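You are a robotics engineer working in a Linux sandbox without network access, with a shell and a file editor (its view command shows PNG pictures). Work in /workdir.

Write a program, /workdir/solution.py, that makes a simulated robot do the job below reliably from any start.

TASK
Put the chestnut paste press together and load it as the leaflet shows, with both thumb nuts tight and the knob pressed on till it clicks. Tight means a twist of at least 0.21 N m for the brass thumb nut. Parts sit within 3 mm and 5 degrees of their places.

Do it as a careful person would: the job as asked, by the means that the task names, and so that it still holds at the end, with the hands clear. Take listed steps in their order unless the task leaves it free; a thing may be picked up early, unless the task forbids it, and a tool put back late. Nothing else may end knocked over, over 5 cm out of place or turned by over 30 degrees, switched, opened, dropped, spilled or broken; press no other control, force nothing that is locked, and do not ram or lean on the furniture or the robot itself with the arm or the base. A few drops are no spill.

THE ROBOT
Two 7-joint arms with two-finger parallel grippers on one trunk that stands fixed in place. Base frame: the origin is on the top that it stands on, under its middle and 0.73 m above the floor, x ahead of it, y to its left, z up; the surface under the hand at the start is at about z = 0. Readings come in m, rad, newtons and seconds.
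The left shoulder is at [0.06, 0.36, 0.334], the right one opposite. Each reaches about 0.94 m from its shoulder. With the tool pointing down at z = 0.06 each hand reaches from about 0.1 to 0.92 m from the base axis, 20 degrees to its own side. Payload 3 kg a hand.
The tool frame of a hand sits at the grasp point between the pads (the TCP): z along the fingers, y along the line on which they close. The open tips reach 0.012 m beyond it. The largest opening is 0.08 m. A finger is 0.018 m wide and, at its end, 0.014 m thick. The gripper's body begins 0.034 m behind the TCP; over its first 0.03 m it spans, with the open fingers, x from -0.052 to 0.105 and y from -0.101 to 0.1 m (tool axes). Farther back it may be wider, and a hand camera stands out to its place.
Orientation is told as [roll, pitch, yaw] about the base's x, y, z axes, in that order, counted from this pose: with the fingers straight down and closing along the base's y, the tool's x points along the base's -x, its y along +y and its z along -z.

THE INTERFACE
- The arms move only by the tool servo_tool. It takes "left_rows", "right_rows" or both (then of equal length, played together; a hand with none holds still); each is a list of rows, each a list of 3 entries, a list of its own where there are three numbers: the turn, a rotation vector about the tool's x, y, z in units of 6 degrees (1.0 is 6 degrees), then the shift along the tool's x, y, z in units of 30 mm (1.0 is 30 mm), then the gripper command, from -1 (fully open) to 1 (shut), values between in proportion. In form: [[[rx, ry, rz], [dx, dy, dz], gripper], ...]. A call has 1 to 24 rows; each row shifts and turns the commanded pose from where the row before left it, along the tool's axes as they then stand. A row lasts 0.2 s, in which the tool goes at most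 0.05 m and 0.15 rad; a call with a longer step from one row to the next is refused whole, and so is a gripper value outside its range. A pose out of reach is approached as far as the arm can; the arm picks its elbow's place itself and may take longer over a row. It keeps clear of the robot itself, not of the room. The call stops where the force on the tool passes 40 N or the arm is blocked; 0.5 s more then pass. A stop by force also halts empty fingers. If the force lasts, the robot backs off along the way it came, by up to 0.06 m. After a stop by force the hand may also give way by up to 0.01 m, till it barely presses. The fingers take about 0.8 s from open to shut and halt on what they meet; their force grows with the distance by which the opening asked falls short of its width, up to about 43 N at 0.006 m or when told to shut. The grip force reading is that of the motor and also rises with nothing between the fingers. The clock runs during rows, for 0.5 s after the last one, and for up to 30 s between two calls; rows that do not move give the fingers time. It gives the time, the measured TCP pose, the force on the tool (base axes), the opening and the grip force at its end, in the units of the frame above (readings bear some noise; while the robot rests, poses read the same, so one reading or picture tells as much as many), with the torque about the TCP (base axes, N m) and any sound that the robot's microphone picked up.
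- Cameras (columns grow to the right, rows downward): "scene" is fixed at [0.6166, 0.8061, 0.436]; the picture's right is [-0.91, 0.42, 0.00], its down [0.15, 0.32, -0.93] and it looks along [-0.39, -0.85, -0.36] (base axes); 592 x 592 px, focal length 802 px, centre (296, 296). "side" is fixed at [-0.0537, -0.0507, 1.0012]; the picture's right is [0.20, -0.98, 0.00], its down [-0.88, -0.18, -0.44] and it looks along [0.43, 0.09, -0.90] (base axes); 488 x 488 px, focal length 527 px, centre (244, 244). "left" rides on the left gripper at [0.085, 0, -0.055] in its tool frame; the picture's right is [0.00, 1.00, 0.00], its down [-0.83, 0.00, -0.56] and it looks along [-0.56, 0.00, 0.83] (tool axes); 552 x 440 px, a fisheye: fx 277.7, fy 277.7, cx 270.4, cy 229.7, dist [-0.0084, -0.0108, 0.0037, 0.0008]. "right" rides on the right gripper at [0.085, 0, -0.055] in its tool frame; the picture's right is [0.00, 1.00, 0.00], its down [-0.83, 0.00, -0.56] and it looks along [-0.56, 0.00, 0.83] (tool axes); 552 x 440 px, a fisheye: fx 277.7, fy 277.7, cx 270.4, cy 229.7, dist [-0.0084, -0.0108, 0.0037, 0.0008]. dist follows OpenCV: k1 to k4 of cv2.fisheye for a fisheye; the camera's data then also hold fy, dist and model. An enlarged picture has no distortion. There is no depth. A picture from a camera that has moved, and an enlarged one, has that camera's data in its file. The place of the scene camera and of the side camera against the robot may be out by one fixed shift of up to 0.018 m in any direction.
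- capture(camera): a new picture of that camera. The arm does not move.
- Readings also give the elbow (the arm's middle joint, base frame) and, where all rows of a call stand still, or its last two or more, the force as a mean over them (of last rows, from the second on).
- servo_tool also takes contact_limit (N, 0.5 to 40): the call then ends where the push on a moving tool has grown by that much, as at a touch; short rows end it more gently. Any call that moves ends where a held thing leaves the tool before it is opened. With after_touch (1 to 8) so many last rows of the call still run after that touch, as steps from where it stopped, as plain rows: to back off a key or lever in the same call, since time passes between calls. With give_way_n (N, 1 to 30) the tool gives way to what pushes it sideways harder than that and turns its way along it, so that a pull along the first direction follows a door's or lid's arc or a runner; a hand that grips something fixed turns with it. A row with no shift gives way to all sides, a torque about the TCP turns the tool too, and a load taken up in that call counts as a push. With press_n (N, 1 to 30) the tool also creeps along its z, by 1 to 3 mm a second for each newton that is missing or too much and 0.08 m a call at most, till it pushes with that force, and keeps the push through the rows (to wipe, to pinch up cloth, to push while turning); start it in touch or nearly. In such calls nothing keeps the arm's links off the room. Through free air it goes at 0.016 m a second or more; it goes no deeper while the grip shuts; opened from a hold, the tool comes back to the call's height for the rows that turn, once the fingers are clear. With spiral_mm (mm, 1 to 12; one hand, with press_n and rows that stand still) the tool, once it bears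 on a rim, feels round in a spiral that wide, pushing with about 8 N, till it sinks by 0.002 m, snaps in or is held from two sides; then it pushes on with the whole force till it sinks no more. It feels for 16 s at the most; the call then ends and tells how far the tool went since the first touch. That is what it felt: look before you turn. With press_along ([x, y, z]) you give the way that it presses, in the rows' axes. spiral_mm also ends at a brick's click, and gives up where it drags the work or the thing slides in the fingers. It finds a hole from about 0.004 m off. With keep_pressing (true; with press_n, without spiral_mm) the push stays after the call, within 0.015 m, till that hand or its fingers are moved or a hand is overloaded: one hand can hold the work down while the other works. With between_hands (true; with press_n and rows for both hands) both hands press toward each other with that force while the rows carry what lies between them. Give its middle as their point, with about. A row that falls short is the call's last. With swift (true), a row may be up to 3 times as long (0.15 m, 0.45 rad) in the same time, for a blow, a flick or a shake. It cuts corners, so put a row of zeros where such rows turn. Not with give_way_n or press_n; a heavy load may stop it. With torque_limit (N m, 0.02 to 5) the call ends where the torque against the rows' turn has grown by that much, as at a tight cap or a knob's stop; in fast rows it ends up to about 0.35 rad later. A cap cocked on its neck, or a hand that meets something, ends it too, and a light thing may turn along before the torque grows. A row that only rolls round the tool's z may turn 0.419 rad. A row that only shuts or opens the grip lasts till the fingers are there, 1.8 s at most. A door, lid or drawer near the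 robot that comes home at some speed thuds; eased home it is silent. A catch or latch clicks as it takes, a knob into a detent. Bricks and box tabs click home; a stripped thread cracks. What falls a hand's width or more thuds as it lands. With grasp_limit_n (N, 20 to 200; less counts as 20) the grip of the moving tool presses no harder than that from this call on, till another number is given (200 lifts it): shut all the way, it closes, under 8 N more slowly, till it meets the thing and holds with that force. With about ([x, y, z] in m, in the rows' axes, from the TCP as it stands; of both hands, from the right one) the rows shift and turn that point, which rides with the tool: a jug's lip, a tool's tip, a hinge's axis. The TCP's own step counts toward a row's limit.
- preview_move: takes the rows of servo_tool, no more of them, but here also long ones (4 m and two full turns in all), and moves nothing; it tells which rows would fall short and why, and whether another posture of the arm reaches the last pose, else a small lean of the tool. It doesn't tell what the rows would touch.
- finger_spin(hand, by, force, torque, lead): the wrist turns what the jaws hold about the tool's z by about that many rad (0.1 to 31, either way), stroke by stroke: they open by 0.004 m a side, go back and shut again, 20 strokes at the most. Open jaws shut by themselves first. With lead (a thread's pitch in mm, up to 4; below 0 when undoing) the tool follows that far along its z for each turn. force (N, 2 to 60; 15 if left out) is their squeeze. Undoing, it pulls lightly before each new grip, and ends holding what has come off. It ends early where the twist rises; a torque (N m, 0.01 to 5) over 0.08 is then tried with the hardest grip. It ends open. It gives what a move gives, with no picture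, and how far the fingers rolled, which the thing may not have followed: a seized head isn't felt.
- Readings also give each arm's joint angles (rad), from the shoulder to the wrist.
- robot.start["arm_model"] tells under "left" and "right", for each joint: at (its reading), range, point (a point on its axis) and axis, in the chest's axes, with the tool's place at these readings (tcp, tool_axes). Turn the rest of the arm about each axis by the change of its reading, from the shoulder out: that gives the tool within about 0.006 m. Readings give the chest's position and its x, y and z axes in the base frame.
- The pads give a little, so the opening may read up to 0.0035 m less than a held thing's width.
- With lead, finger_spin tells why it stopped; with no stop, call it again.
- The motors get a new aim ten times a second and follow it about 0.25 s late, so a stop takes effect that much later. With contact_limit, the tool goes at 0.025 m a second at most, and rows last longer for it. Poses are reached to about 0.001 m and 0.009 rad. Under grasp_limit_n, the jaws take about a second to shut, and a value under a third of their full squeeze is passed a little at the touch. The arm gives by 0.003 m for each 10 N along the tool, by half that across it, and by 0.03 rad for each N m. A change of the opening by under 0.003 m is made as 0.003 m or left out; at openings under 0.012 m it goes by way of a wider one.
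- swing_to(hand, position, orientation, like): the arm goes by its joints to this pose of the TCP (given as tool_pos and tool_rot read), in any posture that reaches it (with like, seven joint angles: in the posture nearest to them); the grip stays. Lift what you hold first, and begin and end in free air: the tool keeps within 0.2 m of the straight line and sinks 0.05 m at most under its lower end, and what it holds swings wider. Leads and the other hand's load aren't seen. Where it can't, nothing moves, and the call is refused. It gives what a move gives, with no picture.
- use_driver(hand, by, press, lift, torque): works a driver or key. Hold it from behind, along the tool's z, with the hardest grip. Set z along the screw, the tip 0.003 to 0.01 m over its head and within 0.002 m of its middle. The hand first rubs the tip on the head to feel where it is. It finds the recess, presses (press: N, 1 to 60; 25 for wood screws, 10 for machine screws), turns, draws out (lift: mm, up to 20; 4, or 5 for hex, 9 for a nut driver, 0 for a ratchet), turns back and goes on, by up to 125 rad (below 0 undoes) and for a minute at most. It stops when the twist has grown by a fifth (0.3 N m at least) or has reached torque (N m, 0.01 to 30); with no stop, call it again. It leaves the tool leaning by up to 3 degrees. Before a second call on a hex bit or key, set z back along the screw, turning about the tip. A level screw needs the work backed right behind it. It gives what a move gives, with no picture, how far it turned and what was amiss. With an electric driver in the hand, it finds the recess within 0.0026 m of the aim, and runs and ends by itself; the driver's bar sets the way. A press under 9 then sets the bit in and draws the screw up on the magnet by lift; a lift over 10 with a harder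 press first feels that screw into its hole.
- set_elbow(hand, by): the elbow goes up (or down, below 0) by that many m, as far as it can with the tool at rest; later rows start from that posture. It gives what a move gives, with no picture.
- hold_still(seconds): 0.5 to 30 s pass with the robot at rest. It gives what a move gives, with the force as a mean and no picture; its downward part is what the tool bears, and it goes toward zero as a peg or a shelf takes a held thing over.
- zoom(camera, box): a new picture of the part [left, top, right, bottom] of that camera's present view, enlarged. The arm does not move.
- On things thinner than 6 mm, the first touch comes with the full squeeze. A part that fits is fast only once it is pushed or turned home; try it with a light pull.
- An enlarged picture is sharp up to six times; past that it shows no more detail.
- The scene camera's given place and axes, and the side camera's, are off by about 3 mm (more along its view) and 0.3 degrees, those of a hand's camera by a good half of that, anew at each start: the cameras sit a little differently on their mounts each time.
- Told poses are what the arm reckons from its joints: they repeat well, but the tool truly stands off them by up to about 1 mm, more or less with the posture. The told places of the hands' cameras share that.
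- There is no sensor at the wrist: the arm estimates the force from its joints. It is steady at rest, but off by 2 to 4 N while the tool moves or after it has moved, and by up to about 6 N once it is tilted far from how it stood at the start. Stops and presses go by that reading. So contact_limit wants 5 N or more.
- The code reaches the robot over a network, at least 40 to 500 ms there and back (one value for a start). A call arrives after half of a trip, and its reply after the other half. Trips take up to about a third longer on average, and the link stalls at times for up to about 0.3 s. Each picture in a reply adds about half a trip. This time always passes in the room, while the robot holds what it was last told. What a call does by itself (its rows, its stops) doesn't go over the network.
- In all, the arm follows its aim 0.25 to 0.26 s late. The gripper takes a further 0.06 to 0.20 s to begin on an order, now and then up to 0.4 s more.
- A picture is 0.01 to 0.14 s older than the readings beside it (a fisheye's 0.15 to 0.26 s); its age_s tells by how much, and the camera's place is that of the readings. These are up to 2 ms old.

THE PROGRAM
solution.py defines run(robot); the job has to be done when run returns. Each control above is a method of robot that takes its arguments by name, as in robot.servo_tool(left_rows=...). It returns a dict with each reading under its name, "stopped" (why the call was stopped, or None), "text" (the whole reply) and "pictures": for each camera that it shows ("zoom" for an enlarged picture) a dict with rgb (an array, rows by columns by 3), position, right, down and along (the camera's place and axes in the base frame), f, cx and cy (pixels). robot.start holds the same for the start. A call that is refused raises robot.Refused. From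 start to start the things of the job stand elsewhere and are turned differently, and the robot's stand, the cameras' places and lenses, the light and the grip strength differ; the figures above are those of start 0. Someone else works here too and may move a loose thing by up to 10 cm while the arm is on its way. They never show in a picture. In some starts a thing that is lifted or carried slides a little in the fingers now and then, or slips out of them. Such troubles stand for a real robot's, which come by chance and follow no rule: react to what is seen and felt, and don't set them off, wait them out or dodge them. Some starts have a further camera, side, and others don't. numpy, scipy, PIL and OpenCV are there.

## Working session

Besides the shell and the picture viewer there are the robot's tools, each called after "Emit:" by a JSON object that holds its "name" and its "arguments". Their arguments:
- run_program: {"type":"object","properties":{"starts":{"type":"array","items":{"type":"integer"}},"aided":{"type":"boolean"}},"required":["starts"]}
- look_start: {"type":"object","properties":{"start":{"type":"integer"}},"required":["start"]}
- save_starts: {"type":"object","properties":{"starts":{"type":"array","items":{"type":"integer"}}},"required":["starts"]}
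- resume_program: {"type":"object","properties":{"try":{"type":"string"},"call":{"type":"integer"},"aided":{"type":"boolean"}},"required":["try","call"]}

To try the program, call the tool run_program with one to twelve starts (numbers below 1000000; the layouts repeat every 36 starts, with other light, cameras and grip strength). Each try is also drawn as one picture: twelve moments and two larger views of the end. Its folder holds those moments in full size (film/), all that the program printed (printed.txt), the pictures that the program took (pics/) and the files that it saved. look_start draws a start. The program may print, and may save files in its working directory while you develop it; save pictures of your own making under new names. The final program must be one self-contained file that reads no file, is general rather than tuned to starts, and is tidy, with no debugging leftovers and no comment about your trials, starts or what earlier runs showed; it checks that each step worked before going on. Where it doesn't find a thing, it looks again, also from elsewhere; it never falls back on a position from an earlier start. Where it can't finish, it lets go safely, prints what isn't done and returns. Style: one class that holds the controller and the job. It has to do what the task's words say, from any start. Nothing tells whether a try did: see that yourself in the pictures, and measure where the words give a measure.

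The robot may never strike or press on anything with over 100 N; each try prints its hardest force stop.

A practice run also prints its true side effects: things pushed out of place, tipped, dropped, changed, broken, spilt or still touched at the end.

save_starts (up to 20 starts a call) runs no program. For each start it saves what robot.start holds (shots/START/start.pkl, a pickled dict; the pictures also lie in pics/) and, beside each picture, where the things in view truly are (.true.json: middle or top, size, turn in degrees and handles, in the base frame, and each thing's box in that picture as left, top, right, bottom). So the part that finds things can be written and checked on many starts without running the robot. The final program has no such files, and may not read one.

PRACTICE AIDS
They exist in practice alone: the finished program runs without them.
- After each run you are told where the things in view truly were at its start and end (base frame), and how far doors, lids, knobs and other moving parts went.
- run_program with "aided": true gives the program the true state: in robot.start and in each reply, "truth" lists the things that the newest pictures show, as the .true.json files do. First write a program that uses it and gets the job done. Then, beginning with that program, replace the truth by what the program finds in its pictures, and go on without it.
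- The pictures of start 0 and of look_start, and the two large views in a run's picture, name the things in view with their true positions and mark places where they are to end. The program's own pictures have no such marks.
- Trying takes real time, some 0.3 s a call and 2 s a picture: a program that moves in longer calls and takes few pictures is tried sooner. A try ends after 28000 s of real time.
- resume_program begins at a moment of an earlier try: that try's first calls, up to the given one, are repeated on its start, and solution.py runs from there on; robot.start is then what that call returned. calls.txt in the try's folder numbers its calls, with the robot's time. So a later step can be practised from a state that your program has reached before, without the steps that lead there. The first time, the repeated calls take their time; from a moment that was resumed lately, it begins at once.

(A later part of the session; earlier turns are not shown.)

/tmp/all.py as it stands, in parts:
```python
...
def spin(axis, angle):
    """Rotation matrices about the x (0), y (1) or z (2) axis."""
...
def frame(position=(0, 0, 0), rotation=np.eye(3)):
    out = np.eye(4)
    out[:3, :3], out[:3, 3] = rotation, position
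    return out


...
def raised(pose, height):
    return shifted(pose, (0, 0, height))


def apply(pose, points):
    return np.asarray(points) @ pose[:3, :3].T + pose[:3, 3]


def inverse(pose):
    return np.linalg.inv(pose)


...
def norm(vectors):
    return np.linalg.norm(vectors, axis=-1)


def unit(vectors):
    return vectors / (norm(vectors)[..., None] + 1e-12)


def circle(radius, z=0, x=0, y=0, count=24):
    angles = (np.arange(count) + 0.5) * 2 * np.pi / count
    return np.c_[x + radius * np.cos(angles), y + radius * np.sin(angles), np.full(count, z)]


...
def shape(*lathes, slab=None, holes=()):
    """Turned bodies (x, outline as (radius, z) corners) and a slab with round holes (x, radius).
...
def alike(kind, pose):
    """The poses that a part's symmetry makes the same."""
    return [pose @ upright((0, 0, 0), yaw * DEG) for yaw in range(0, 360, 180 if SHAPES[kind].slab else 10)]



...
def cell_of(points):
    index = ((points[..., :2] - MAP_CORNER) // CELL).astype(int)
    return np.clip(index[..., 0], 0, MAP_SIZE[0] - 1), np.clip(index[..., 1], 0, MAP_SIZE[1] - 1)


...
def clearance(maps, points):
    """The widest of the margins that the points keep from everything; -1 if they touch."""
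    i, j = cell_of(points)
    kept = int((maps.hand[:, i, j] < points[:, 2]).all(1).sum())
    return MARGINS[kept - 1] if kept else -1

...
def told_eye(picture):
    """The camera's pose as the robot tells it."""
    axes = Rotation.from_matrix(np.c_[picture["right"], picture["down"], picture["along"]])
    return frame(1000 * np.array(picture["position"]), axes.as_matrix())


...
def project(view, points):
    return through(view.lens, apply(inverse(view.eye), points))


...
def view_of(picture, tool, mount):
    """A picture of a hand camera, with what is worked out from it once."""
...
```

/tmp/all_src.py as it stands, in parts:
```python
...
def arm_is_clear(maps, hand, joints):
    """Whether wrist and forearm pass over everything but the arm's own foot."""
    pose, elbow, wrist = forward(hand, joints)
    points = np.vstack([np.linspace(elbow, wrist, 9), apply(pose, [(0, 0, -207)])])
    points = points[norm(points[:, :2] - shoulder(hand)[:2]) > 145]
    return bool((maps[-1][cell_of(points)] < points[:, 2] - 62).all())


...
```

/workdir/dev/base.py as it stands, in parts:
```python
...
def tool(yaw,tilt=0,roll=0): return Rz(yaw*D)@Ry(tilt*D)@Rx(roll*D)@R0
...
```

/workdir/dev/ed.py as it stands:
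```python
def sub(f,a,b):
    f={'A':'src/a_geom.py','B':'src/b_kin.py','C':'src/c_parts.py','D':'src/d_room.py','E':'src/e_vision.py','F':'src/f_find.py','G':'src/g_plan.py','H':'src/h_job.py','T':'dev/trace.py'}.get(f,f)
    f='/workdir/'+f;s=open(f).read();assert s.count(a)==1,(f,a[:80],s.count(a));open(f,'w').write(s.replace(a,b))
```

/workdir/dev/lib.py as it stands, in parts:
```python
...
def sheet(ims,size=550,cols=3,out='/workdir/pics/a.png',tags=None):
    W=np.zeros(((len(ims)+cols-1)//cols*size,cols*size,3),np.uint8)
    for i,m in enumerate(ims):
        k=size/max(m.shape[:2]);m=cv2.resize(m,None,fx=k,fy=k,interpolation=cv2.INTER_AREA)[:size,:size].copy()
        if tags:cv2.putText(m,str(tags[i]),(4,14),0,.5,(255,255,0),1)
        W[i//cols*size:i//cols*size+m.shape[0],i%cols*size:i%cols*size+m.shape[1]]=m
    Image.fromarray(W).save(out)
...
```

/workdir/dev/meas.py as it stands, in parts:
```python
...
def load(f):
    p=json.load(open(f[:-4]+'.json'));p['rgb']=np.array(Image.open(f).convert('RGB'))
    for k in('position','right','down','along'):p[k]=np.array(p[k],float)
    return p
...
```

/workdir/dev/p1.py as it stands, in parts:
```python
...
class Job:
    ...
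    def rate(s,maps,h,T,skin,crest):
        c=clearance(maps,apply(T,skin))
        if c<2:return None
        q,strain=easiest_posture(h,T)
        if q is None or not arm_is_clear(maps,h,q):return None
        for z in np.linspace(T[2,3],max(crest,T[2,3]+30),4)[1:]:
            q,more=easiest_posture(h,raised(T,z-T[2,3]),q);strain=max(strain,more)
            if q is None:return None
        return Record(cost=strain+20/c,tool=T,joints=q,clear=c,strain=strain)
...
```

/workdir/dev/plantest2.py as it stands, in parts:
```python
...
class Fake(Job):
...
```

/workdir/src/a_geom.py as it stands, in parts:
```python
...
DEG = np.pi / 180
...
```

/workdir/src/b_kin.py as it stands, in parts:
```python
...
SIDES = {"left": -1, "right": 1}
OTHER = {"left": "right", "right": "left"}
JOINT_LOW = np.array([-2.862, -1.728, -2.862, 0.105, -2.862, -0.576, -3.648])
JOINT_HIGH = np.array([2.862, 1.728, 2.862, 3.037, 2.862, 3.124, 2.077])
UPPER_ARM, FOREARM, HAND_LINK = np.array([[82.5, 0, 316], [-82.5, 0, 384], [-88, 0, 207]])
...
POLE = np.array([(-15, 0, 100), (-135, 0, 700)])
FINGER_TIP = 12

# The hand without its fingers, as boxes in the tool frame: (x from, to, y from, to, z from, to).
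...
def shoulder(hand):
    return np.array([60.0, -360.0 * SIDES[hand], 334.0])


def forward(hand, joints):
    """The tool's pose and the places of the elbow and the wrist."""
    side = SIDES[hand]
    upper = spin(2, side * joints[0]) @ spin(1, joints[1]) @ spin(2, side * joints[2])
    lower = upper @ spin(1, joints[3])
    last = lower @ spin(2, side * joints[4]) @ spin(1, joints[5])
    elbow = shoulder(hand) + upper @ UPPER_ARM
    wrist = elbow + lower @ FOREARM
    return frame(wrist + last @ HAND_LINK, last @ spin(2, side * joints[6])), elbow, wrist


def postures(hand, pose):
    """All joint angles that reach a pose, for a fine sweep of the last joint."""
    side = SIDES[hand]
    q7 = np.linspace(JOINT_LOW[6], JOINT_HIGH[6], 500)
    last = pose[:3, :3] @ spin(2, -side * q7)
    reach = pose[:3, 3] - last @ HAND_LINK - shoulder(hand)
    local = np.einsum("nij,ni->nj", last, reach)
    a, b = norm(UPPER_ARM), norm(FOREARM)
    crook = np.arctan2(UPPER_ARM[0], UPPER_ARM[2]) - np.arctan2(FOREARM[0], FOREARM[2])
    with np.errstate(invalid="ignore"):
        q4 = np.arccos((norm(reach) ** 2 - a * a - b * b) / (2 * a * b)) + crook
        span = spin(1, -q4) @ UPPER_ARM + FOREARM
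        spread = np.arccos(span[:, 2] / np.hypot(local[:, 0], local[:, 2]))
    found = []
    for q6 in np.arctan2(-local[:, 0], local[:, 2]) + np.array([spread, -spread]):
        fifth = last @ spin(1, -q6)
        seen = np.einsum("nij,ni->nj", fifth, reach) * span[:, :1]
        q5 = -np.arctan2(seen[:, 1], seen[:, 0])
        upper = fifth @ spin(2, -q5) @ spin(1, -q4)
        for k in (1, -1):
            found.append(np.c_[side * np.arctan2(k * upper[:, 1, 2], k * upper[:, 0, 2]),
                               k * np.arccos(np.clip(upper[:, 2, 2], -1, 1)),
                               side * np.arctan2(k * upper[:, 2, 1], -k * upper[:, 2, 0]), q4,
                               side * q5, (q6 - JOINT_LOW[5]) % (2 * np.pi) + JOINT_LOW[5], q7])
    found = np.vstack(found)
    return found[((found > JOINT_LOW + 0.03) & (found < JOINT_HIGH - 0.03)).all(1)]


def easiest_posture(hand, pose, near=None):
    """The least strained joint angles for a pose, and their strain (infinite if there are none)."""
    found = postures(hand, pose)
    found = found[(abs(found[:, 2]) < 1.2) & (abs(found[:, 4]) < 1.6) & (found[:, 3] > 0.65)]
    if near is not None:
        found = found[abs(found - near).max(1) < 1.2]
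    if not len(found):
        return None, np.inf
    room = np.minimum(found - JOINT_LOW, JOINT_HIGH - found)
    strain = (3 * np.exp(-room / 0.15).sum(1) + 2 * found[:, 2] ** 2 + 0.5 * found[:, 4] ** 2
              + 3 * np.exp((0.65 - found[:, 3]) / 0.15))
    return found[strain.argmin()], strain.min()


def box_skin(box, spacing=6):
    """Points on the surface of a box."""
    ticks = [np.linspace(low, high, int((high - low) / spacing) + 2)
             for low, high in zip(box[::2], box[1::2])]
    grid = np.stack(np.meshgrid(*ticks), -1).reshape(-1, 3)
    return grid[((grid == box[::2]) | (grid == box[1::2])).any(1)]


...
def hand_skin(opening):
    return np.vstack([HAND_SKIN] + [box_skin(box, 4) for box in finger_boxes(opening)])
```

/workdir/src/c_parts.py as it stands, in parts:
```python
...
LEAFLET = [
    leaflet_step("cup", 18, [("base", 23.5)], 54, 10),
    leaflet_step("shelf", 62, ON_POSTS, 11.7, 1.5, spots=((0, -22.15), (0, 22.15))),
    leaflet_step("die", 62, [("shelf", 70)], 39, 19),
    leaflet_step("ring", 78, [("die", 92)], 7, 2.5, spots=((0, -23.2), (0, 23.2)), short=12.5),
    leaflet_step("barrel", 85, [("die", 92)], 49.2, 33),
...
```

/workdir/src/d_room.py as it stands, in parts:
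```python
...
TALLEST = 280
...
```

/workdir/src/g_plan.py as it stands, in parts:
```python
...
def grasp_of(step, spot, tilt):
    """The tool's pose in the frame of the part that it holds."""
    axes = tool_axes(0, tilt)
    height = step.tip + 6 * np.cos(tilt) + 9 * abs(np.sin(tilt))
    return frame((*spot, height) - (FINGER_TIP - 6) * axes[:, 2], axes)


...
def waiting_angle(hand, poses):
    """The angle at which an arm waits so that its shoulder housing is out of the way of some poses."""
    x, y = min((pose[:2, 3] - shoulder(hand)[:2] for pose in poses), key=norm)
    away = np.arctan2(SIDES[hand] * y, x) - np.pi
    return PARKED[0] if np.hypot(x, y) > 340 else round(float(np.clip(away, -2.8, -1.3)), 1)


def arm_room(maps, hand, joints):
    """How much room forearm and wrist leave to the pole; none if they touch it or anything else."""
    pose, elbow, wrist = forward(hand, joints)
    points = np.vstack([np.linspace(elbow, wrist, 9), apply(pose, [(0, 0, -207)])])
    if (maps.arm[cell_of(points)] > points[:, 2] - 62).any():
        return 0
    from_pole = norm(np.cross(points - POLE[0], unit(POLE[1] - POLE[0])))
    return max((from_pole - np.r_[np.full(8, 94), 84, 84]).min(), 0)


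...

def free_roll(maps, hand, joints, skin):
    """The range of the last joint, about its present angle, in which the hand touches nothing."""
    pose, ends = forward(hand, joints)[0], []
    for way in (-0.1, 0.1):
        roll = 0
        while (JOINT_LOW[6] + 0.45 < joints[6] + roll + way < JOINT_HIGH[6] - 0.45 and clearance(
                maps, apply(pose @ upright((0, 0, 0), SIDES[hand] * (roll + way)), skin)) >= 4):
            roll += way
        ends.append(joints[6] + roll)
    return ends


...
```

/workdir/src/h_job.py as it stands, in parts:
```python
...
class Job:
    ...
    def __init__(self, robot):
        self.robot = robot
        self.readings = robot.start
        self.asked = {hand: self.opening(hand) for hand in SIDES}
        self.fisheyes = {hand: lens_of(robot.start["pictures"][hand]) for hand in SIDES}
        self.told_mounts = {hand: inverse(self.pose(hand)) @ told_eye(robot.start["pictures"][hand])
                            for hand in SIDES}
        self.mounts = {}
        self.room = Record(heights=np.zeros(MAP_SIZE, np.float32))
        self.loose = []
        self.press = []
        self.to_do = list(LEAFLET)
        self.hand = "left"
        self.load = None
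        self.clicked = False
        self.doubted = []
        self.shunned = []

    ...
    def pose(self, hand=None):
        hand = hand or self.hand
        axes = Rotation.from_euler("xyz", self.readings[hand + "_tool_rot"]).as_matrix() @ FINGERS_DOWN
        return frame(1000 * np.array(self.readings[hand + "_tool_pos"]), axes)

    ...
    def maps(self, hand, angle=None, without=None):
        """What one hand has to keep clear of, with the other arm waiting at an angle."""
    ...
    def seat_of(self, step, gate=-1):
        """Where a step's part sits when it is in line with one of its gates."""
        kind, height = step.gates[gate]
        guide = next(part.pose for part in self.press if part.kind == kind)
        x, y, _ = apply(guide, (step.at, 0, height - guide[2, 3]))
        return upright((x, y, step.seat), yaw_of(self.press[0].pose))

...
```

View /workdir/pics/a.png

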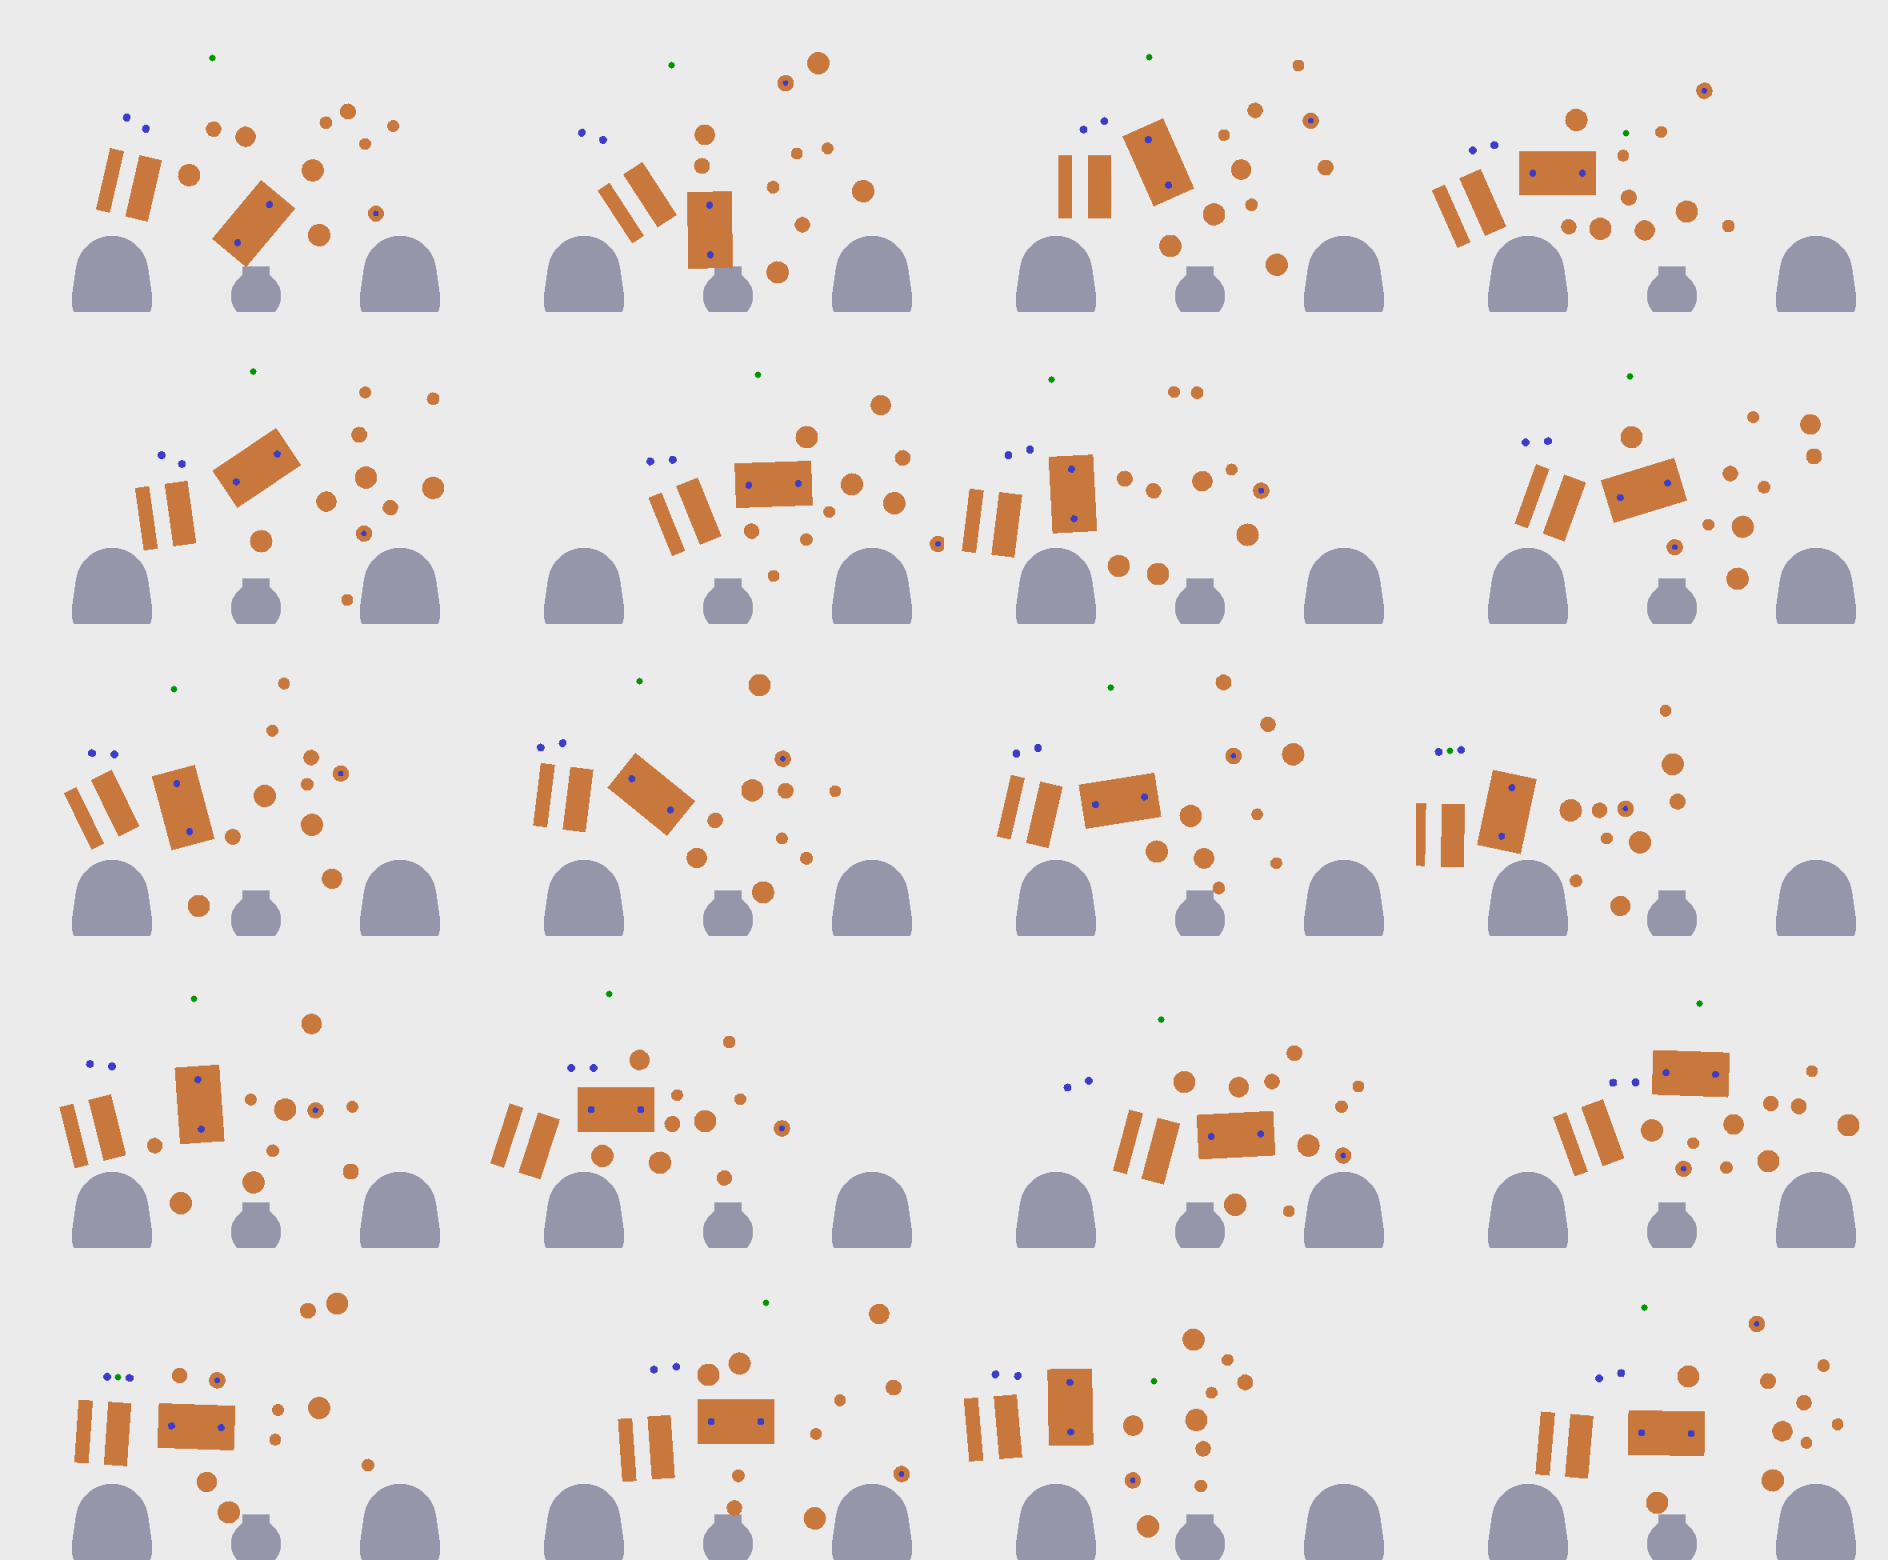

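```bash
cd /workdir/dev && python3 - <<'EOF'
from ed import sub
s=open('/workdir/src/b_kin.py').read()
a=s.index('def forward(');b=s.index('def postures(');c=s.index('def easiest_posture(');d=s.index('def box_skin(')
s=s[:a]+'''def limbs(hand, joints):
    """The places of the elbow and the wrist, and the forearm's axes, for one posture or many."""
    q1, q2, q3, q4 = np.transpose(joints)[:4]
    upper = spin(2, SIDES[hand] * q1) @ spin(1, q2) @ spin(2, SIDES[hand] * q3)
    lower = upper @ spin(1, q4)
    elbow = shoulder(hand) + upper @ UPPER_ARM
    return elbow, elbow + lower @ FOREARM, lower


def forward(hand, joints):
    """The tool's pose in a posture."""
    _, wrist, lower = limbs(hand, joints)
    last = lower @ spin(2, SIDES[hand] * joints[4]) @ spin(1, joints[5])
    return frame(wrist + last @ HAND_LINK, last @ spin(2, SIDES[hand] * joints[6]))


def from_pole(points):
    return norm(np.cross(points - POLE[0], unit(POLE[1] - POLE[0])))


'''+s[b:c]+'''def easiest_posture(hand, pose, below=None):
    """The least strained joint angles for a pose, and their strain (infinite if there are none).

    Given a posture below, they are ones from which the arm can glide down to it. An arm with its
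    elbow turned aside can't do that through the upright stand of its shoulder.
    """
    found = postures(hand, pose)
    found = found[(found[:, 1] > -1.25) & (found[:, 3] > 0.6)]
    if below is None:
        found = found[abs(found[:, 2]) < 1.9]
    elif abs(below[2]) > 0.25 and below[1] > 0:
        found = found[(found[:, 1] > 0.15) & (abs(found - below).max(1) < 1.1)]
    else:
        found = found[abs(found - below).max(1) < 0.7]
    elbow, wrist, _ = limbs(hand, found)
    spare = from_pole(np.linspace(elbow, wrist, 7)).min(0, initial=np.inf) - POLE_GAP
    room = np.minimum(found - JOINT_LOW, JOINT_HIGH - found)
    strain = (3 * np.exp(-room / 0.15).sum(1) + 3 * np.exp((0.6 - found[:, 3]) / 0.15) + 2 * np.exp(-abs(spare) / 8)
              + 1.5 * np.minimum(abs(found[:, 2]), found[:, 2] ** 2) + 0.7 * found[:, 4] ** 2)
    strain[spare < 0] = np.inf
    return (found[strain.argmin()], strain.min()) if np.isfinite(strain).any() else (None, np.inf)


'''+s[d:]
s=s.replace('FINGER_TIP = 12\n','POLE_GAP = 160\nFINGER_TIP = 12\n')
open('/workdir/src/b_kin.py','w').write(s)
import re
for f in('g_plan','h_job'):
    s=open(f'/workdir/src/{f}.py').read();s=re.sub(r'(forward\([^()]*\))\[0\]',r'\1',s);open(f'/workdir/src/{f}.py','w').write(s)
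s=open('/workdir/src/g_plan.py').read()
a=s.index('def arm_room(');b=s.index('def free_roll(')
s=s[:a]+'''def arm_is_clear(maps, hand, joints):
    """Whether forearm and wrist touch nothing."""
    elbow, wrist, _ = limbs(hand, joints)
    points = np.vstack([np.linspace(elbow, wrist, 9), apply(forward(hand, joints), [(0, 0, -207)])])
    return (maps.arm[cell_of(points)] < points[:, 2] - 62).all() and from_pole(points).min() > 100


def descent_to(maps, hand, tool, skin, crest):
    """The postures in which an arm goes straight down to a pose from the height crest, and their
    cost; None if it can't."""
    room = clearance(maps, apply(tool, skin))
    if room < 2:
        return None
    line, worst = [None], 0
    for rise in np.linspace(0, max(crest - tool[2, 3], 30), 5):
        joints, strain = easiest_posture(hand, raised(tool, rise), line[-1])
        if joints is None or not arm_is_clear(maps, hand, joints):
            return None
        line.append(joints)
        worst = max(worst, strain)
    return Record(hand=hand, tool=tool, low=line[1], high=line[-1], cost=worst + 20 / room)


'''+s[b:]
s=s.replace('arm_room(','arm_is_clear(')
open('/workdir/src/g_plan.py','w').write(s)
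EOF
cat > diag.py <<'EOF'
from plantest2 import *
import collections
def diag(st,kind,which='pick',tilts=(0,12,-12,24,-24,36,-36,48,60),idx=None):
    s=Fake(st)
    for step in LEAFLET:
        parts=[p for p in s.loose if p.kind==step.kind]
        if step.kind==kind:break
        if parts:s.loose=[q for q in s.loose if q is not parts[0]];parts[0].pose=s.seat_of(step);s.press.append(parts[0])
    part=min(parts,key=lambda p:p.pose[0,3]);pose=part.pose if which=='pick' else raised(s.seat_of(step),step.short);print(st,kind,pose[:3,3])
    for h in SIDES:
        ang=waiting_angle(OTHER[h],[pose]);M=s.maps(h,ang,part);skin=hand_skin(step.width+(12 if which=='pick' else 8))
        for t in tilts:
            C=collections.Counter();best=None
            for spot in step.spots:
              for stance in alike(kind,pose):
                T=stance@grasp_of(step,spot,t*DEG);room=clearance(M,apply(T,skin))
                if room<2:C['room']+=1;continue
                q=None
                for k,rise in enumerate(np.linspace(0,max(TALLEST+step.tip-T[2,3],30),5)):
                    q,c=easiest_posture(h,raised(T,rise),q)
                    if q is None:C[f'ik{k}']+=1;break
                    if not arm_is_clear(M,h,q):C[f'arm{k}']+=1;break
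                else:
                    w=descent_to(M,h,T,skin,TALLEST+step.tip);C['ok']+=1
                    if not best or w.cost<best.cost:best=w;best.room=room
            if len(C)>1 or 'room' not in C:print('  ',h,t,dict(C),*((round(best.cost,1),best.room,best.low,best.high) if best else ()))
if __name__=='__main__':
    for a in sys.argv[1:]:a=a.split(',');diag(int(a[0]),*a[1:])
EOF
time python3 diag.py 1,die 4,nut 10,bush 13,ring 17,paste 11,cup,put
```

```text
1 die [  59. -124.    0.]
   left 0 {'room': 22, 'ok': 14} 3.8 30 [ 0.62  0.7   0.83  2.33 -1.07  0.57 -1.74] [-0.21  0.55  1.88  2.3  -0.59  1.11 -2.03]
   left 12 {'room': 23, 'ok': 12, 'ik0': 1} 3.9 20 [ 0.61  0.81  0.94  2.21 -1.04  0.92  0.17] [ 0.01  0.46  1.72  2.15 -0.54  1.33 -0.13]
   left -12 {'room': 24, 'ok': 12} 3.3 30 [ 0.75  0.65  0.73  2.26 -0.59  0.67 -2.29] [-0.1   0.38  1.73  2.17 -0.27  1.23 -2.43]
   left 24 {'room': 26, 'ik4': 2, 'ok': 8} 2.2 14 [0.89 0.57 0.56 2.28 0.11 0.59 0.92] [ 1.53 -0.03 -0.09  2.19  0.38  1.23  0.88]
   left -24 {'room': 28, 'ok': 8} 1.5 20 [ 1.07  0.6   0.44  2.13 -0.11  0.85 -2.65] [ 1.5   0.08 -0.    2.02  0.17  1.43 -2.78]
   left 36 {'room': 34, 'ok': 1, 'ik4': 1} 2.3 10 [1.21 0.56 0.21 2.16 0.56 0.86 0.56] [1.18 0.05 0.19 2.11 0.51 1.39 0.79]
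   left 48 {'ik4': 1, 'room': 33, 'ok': 2} 1.9 14 [1.14 0.61 0.2  2.12 0.76 1.   0.51] [1.24 0.07 0.05 2.13 0.72 1.45 0.8 ]
   left 60 {'ok': 3, 'room': 33} 2.5 10 [1.06 0.72 0.22 2.02 0.79 1.2  0.46] [ 1.25  0.16 -0.02  2.08  0.84  1.61  0.73]
   right 0 {'room': 22, 'ik1': 14}
   right 12 {'room': 23, 'ok': 1, 'ik1': 11, 'ik2': 1} 7.1 14 [ 0.51  0.21  0.79  3.01 -0.7   0.25  0.64] [-0.62  1.3   2.3   2.81 -0.63  1.65  0.92]
   right -12 {'room': 24, 'ik1': 11, 'ik2': 1}
   right 24 {'room': 24, 'ik1': 8, 'ik4': 2, 'ik2': 1, 'ik3': 1}
   right -24 {'room': 27, 'ik4': 2, 'ik1': 5, 'ik0': 1, 'ik3': 1}
   right 36 {'room': 31, 'ik2': 1, 'ik1': 4}
   right -36 {'room': 35, 'ik4': 1}
   right 48 {'ok': 1, 'room': 32, 'ik1': 3} 13.1 2 [1.11 0.25 0.05 2.87 1.17 0.83 0.03] [ 0.87 -0.79  0.1   2.91  0.72  1.6   0.76]
   right 60 {'ok': 2, 'room': 32, 'ik1': 2} 4.0 10 [0.95 0.38 0.07 2.78 1.05 1.02 0.  ] [ 0.83 -0.64  0.04  2.88  0.77  1.69  0.65]
4 nut [  20. -228.    0.]
   left -24 {'room': 33, 'ok': 3} 8.1 4 [ 1.21  0.71  0.29  2.04 -1.65  0.11  1.45] [ 0.14  0.46  1.53  2.25 -0.9   0.6   0.69]
   right -24 {'room': 31, 'ik1': 2, 'ik0': 3}
10 bush [ 80. -47.   0.]
   left 60 {'room': 30, 'ok': 6} 2.1 10 [1.29 0.77 0.09 1.89 0.24 1.5  0.2 ] [1.32 0.28 0.04 1.89 0.29 1.98 0.29]
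   right 60 {'room': 30, 'ok': 2, 'ik1': 2, 'ik2': 1, 'ik3': 1} 6.9 4 [0.94 0.43 0.1  2.68 1.36 1.01 0.05] [ 0.99 -0.54 -0.04  2.86  1.    1.39  0.81]
13 ring [190.   314.     0.25]
17 paste [ 90.   -16.     0.25]
   left 48 {'room': 35, 'arm0': 1}
   right 48 {'room': 35, 'arm0': 1}
11 cup [270. 413.  18.]
   left 0 {'room': 24, 'ik1': 12}
   left 60 {'room': 34, 'ik1': 1, 'ok': 1} 10.8 2 [-0.79  0.37  0.1   2.7   0.62  1.08  0.08] [-0.77 -0.42 -0.01  2.72  0.51  1.78  0.44]
   right 0 {'room': 26, 'ik0': 10}
   right 60 {'room': 35, 'ik0': 1}
real	0m6.709s
user	0m6.076s
sys	0m0.169s
```

```bash
cd /workdir/dev && cat > rep.py <<'EOF'
import pickle,glob,cv2,numpy as np
from PIL import Image
def rundir(run):return glob.glob(f'/workdir/runs/{run}*')[0]
def replies(run,refused=False):
    """index = call number; pictures get 'file'"""
    d=rundir(run);f=open(d+'/replies.pkl','rb');out=[]
    while True:
        try:out.append(pickle.load(f))
        except EOFError:break
    fs=[x for x in sorted(glob.glob(d+'/pics/*.png'),key=lambda x:int(x.split('/')[-1].split('_')[0])) if '/000_' not in x]
    for n,k,r in out[1:]:
        if isinstance(r,dict):
            for p in r['pictures'].values():p['file']=fs.pop(0)
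    for k,p in out[0][2]['pictures'].items():p['file']=f'{d}/pics/000_{k}.png'
    return out if refused else [x for x in out if not isinstance(x[2],str)]
def pic(r):
    p=dict(next(iter(r['pictures'].values())));p['rgb']=np.array(Image.open(p['file']).convert('RGB'));return p
def state(run,n):
    import zlib;return pickle.loads(zlib.decompress(open(f'{rundir(run)}/state{n}.z','rb').read()))[1]
EOF
cat > m7.py <<'EOF'
from lib import *
from rep import *
R=replies('028');S=state('028',102);ims=[]
for i,(n,k,r) in enumerate(R):
    if n in('capture','zoom') and i in (18,19,20,21,33,34,56,59,68,88,101,110,149):
        p=pic(r);h=k['camera'];v=view_of(p,told_eye(p)@inverse(S['told_mounts'][h]),S['mounts'][h]);K=3 if n=='capture' else 1.5
        im=cv2.resize(p['rgb'],None,fx=K,fy=K,interpolation=cv2.INTER_CUBIC)
        def poly(P,c,closed=True):cv2.polylines(im,[np.round((project(v,np.array(P,float))+.5)*K-.5).astype(np.int32)],closed,c,1,cv2.LINE_AA)
        for z in(70,105):poly([(65,-25,z),(65,25,z),(-100,25,z),(-100,-25,z)],(255,0,255) if z==105 else (0,255,255))
        for z in(0,55):poly(circle(55,z,count=60),(255,255,0))
        c=(project(v,np.array([20.,0,70]))*K).astype(int)
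        if (c>0).all() and (c<im.shape[1::-1]).all():
            a=np.clip(c-220,0,None);ims.append(im[a[1]:a[1]+440,a[0]:a[0]+440]);print(i,n,v.eye[:3,3])
sheet(ims,620,3)
EOF
python3 m7.py
```

```text
18 zoom [222.29 139.94 448.52]
33 capture [ 217.17 -139.37  449.66]
34 zoom [ 217.17 -139.36  449.66]
56 zoom [235.67  90.36 345.25]
88 zoom [251.29  68.9  335.5 ]
101 zoom [251.81  70.42 151.03]
```

View /workdir/pics/a.png

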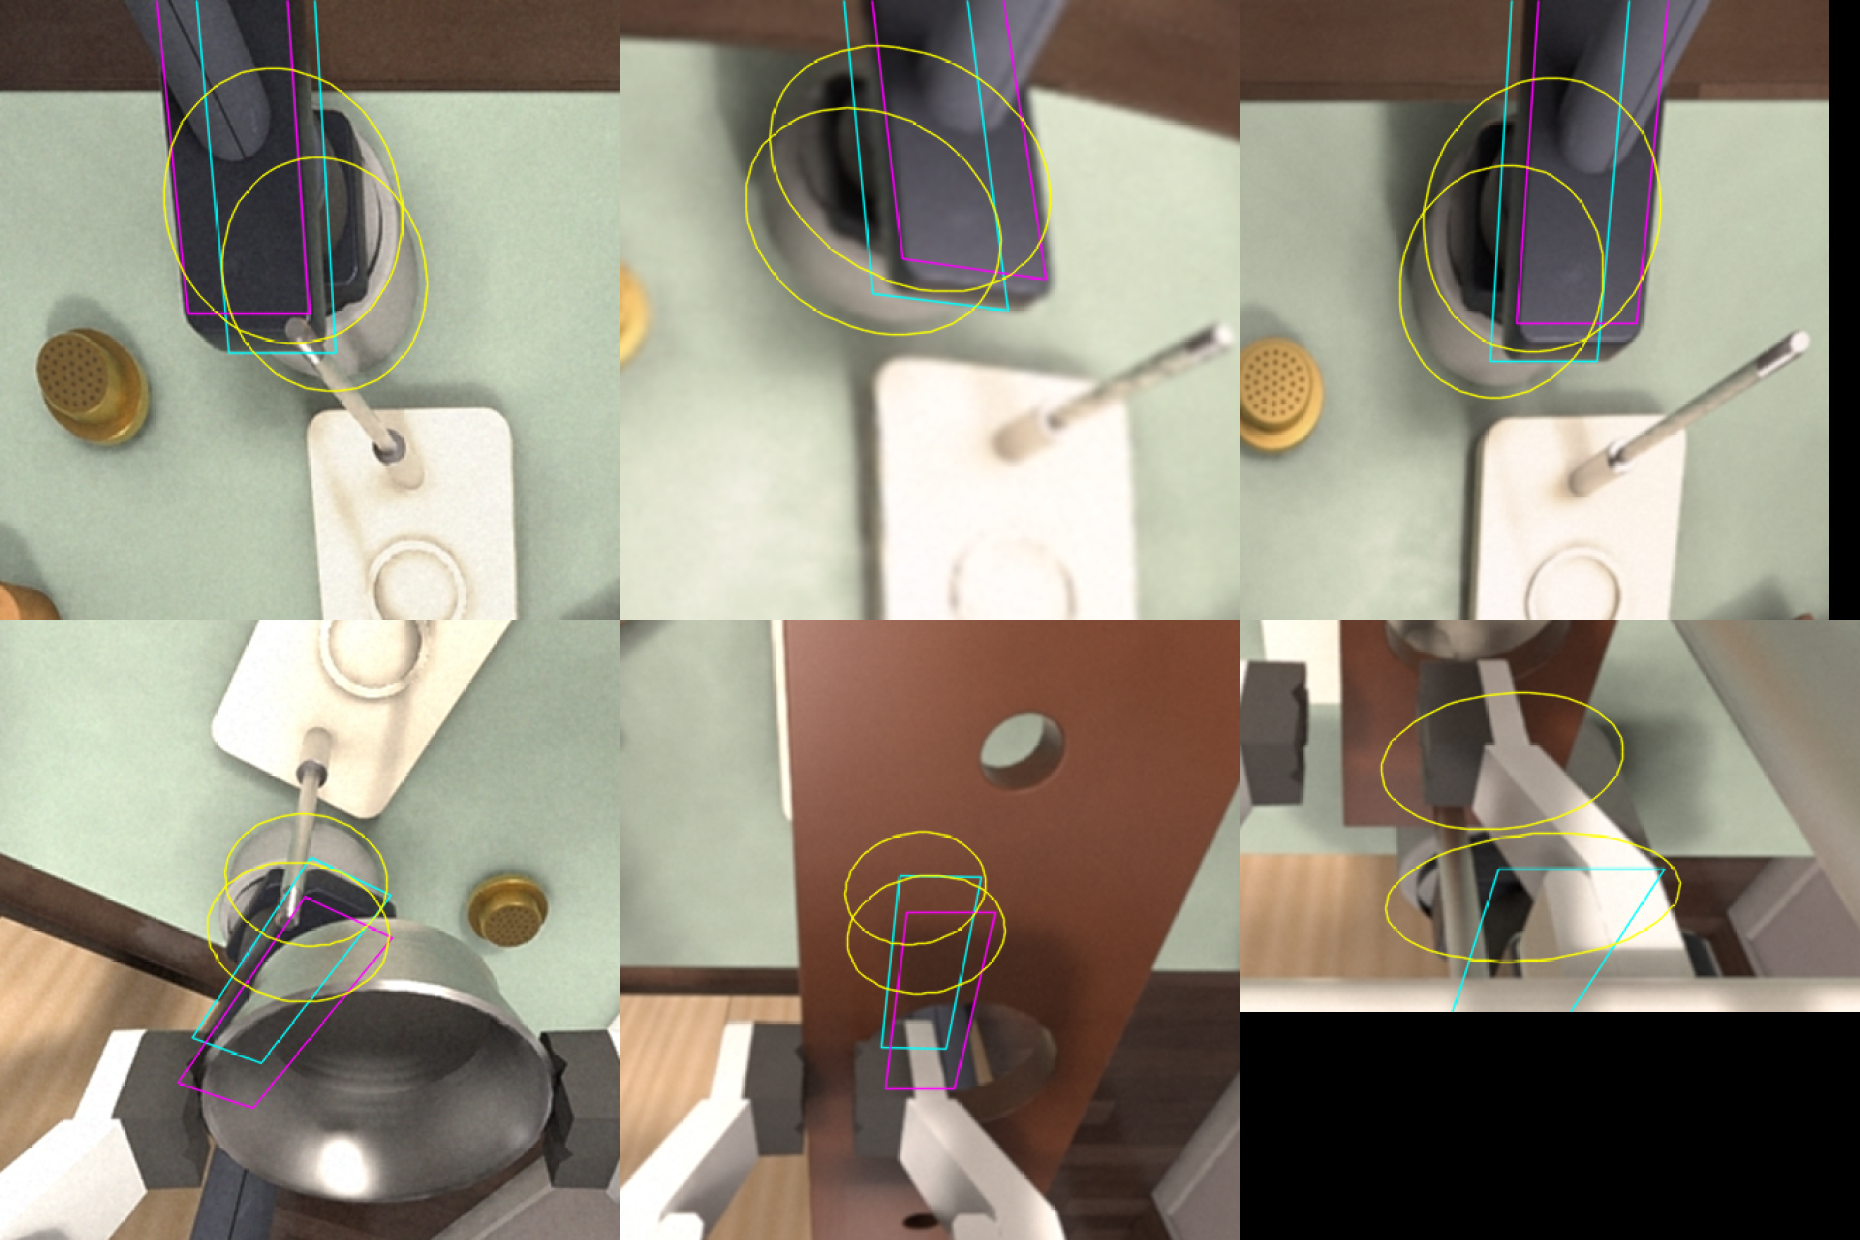

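```bash
cd /workdir && wc -l src/*
```

```text
   96 src/a_geom.py
  118 src/b_kin.py
  140 src/c_parts.py
   86 src/d_room.py
  249 src/e_vision.py
  159 src/f_find.py
  110 src/g_plan.py
  602 src/h_job.py
 1560 total
```

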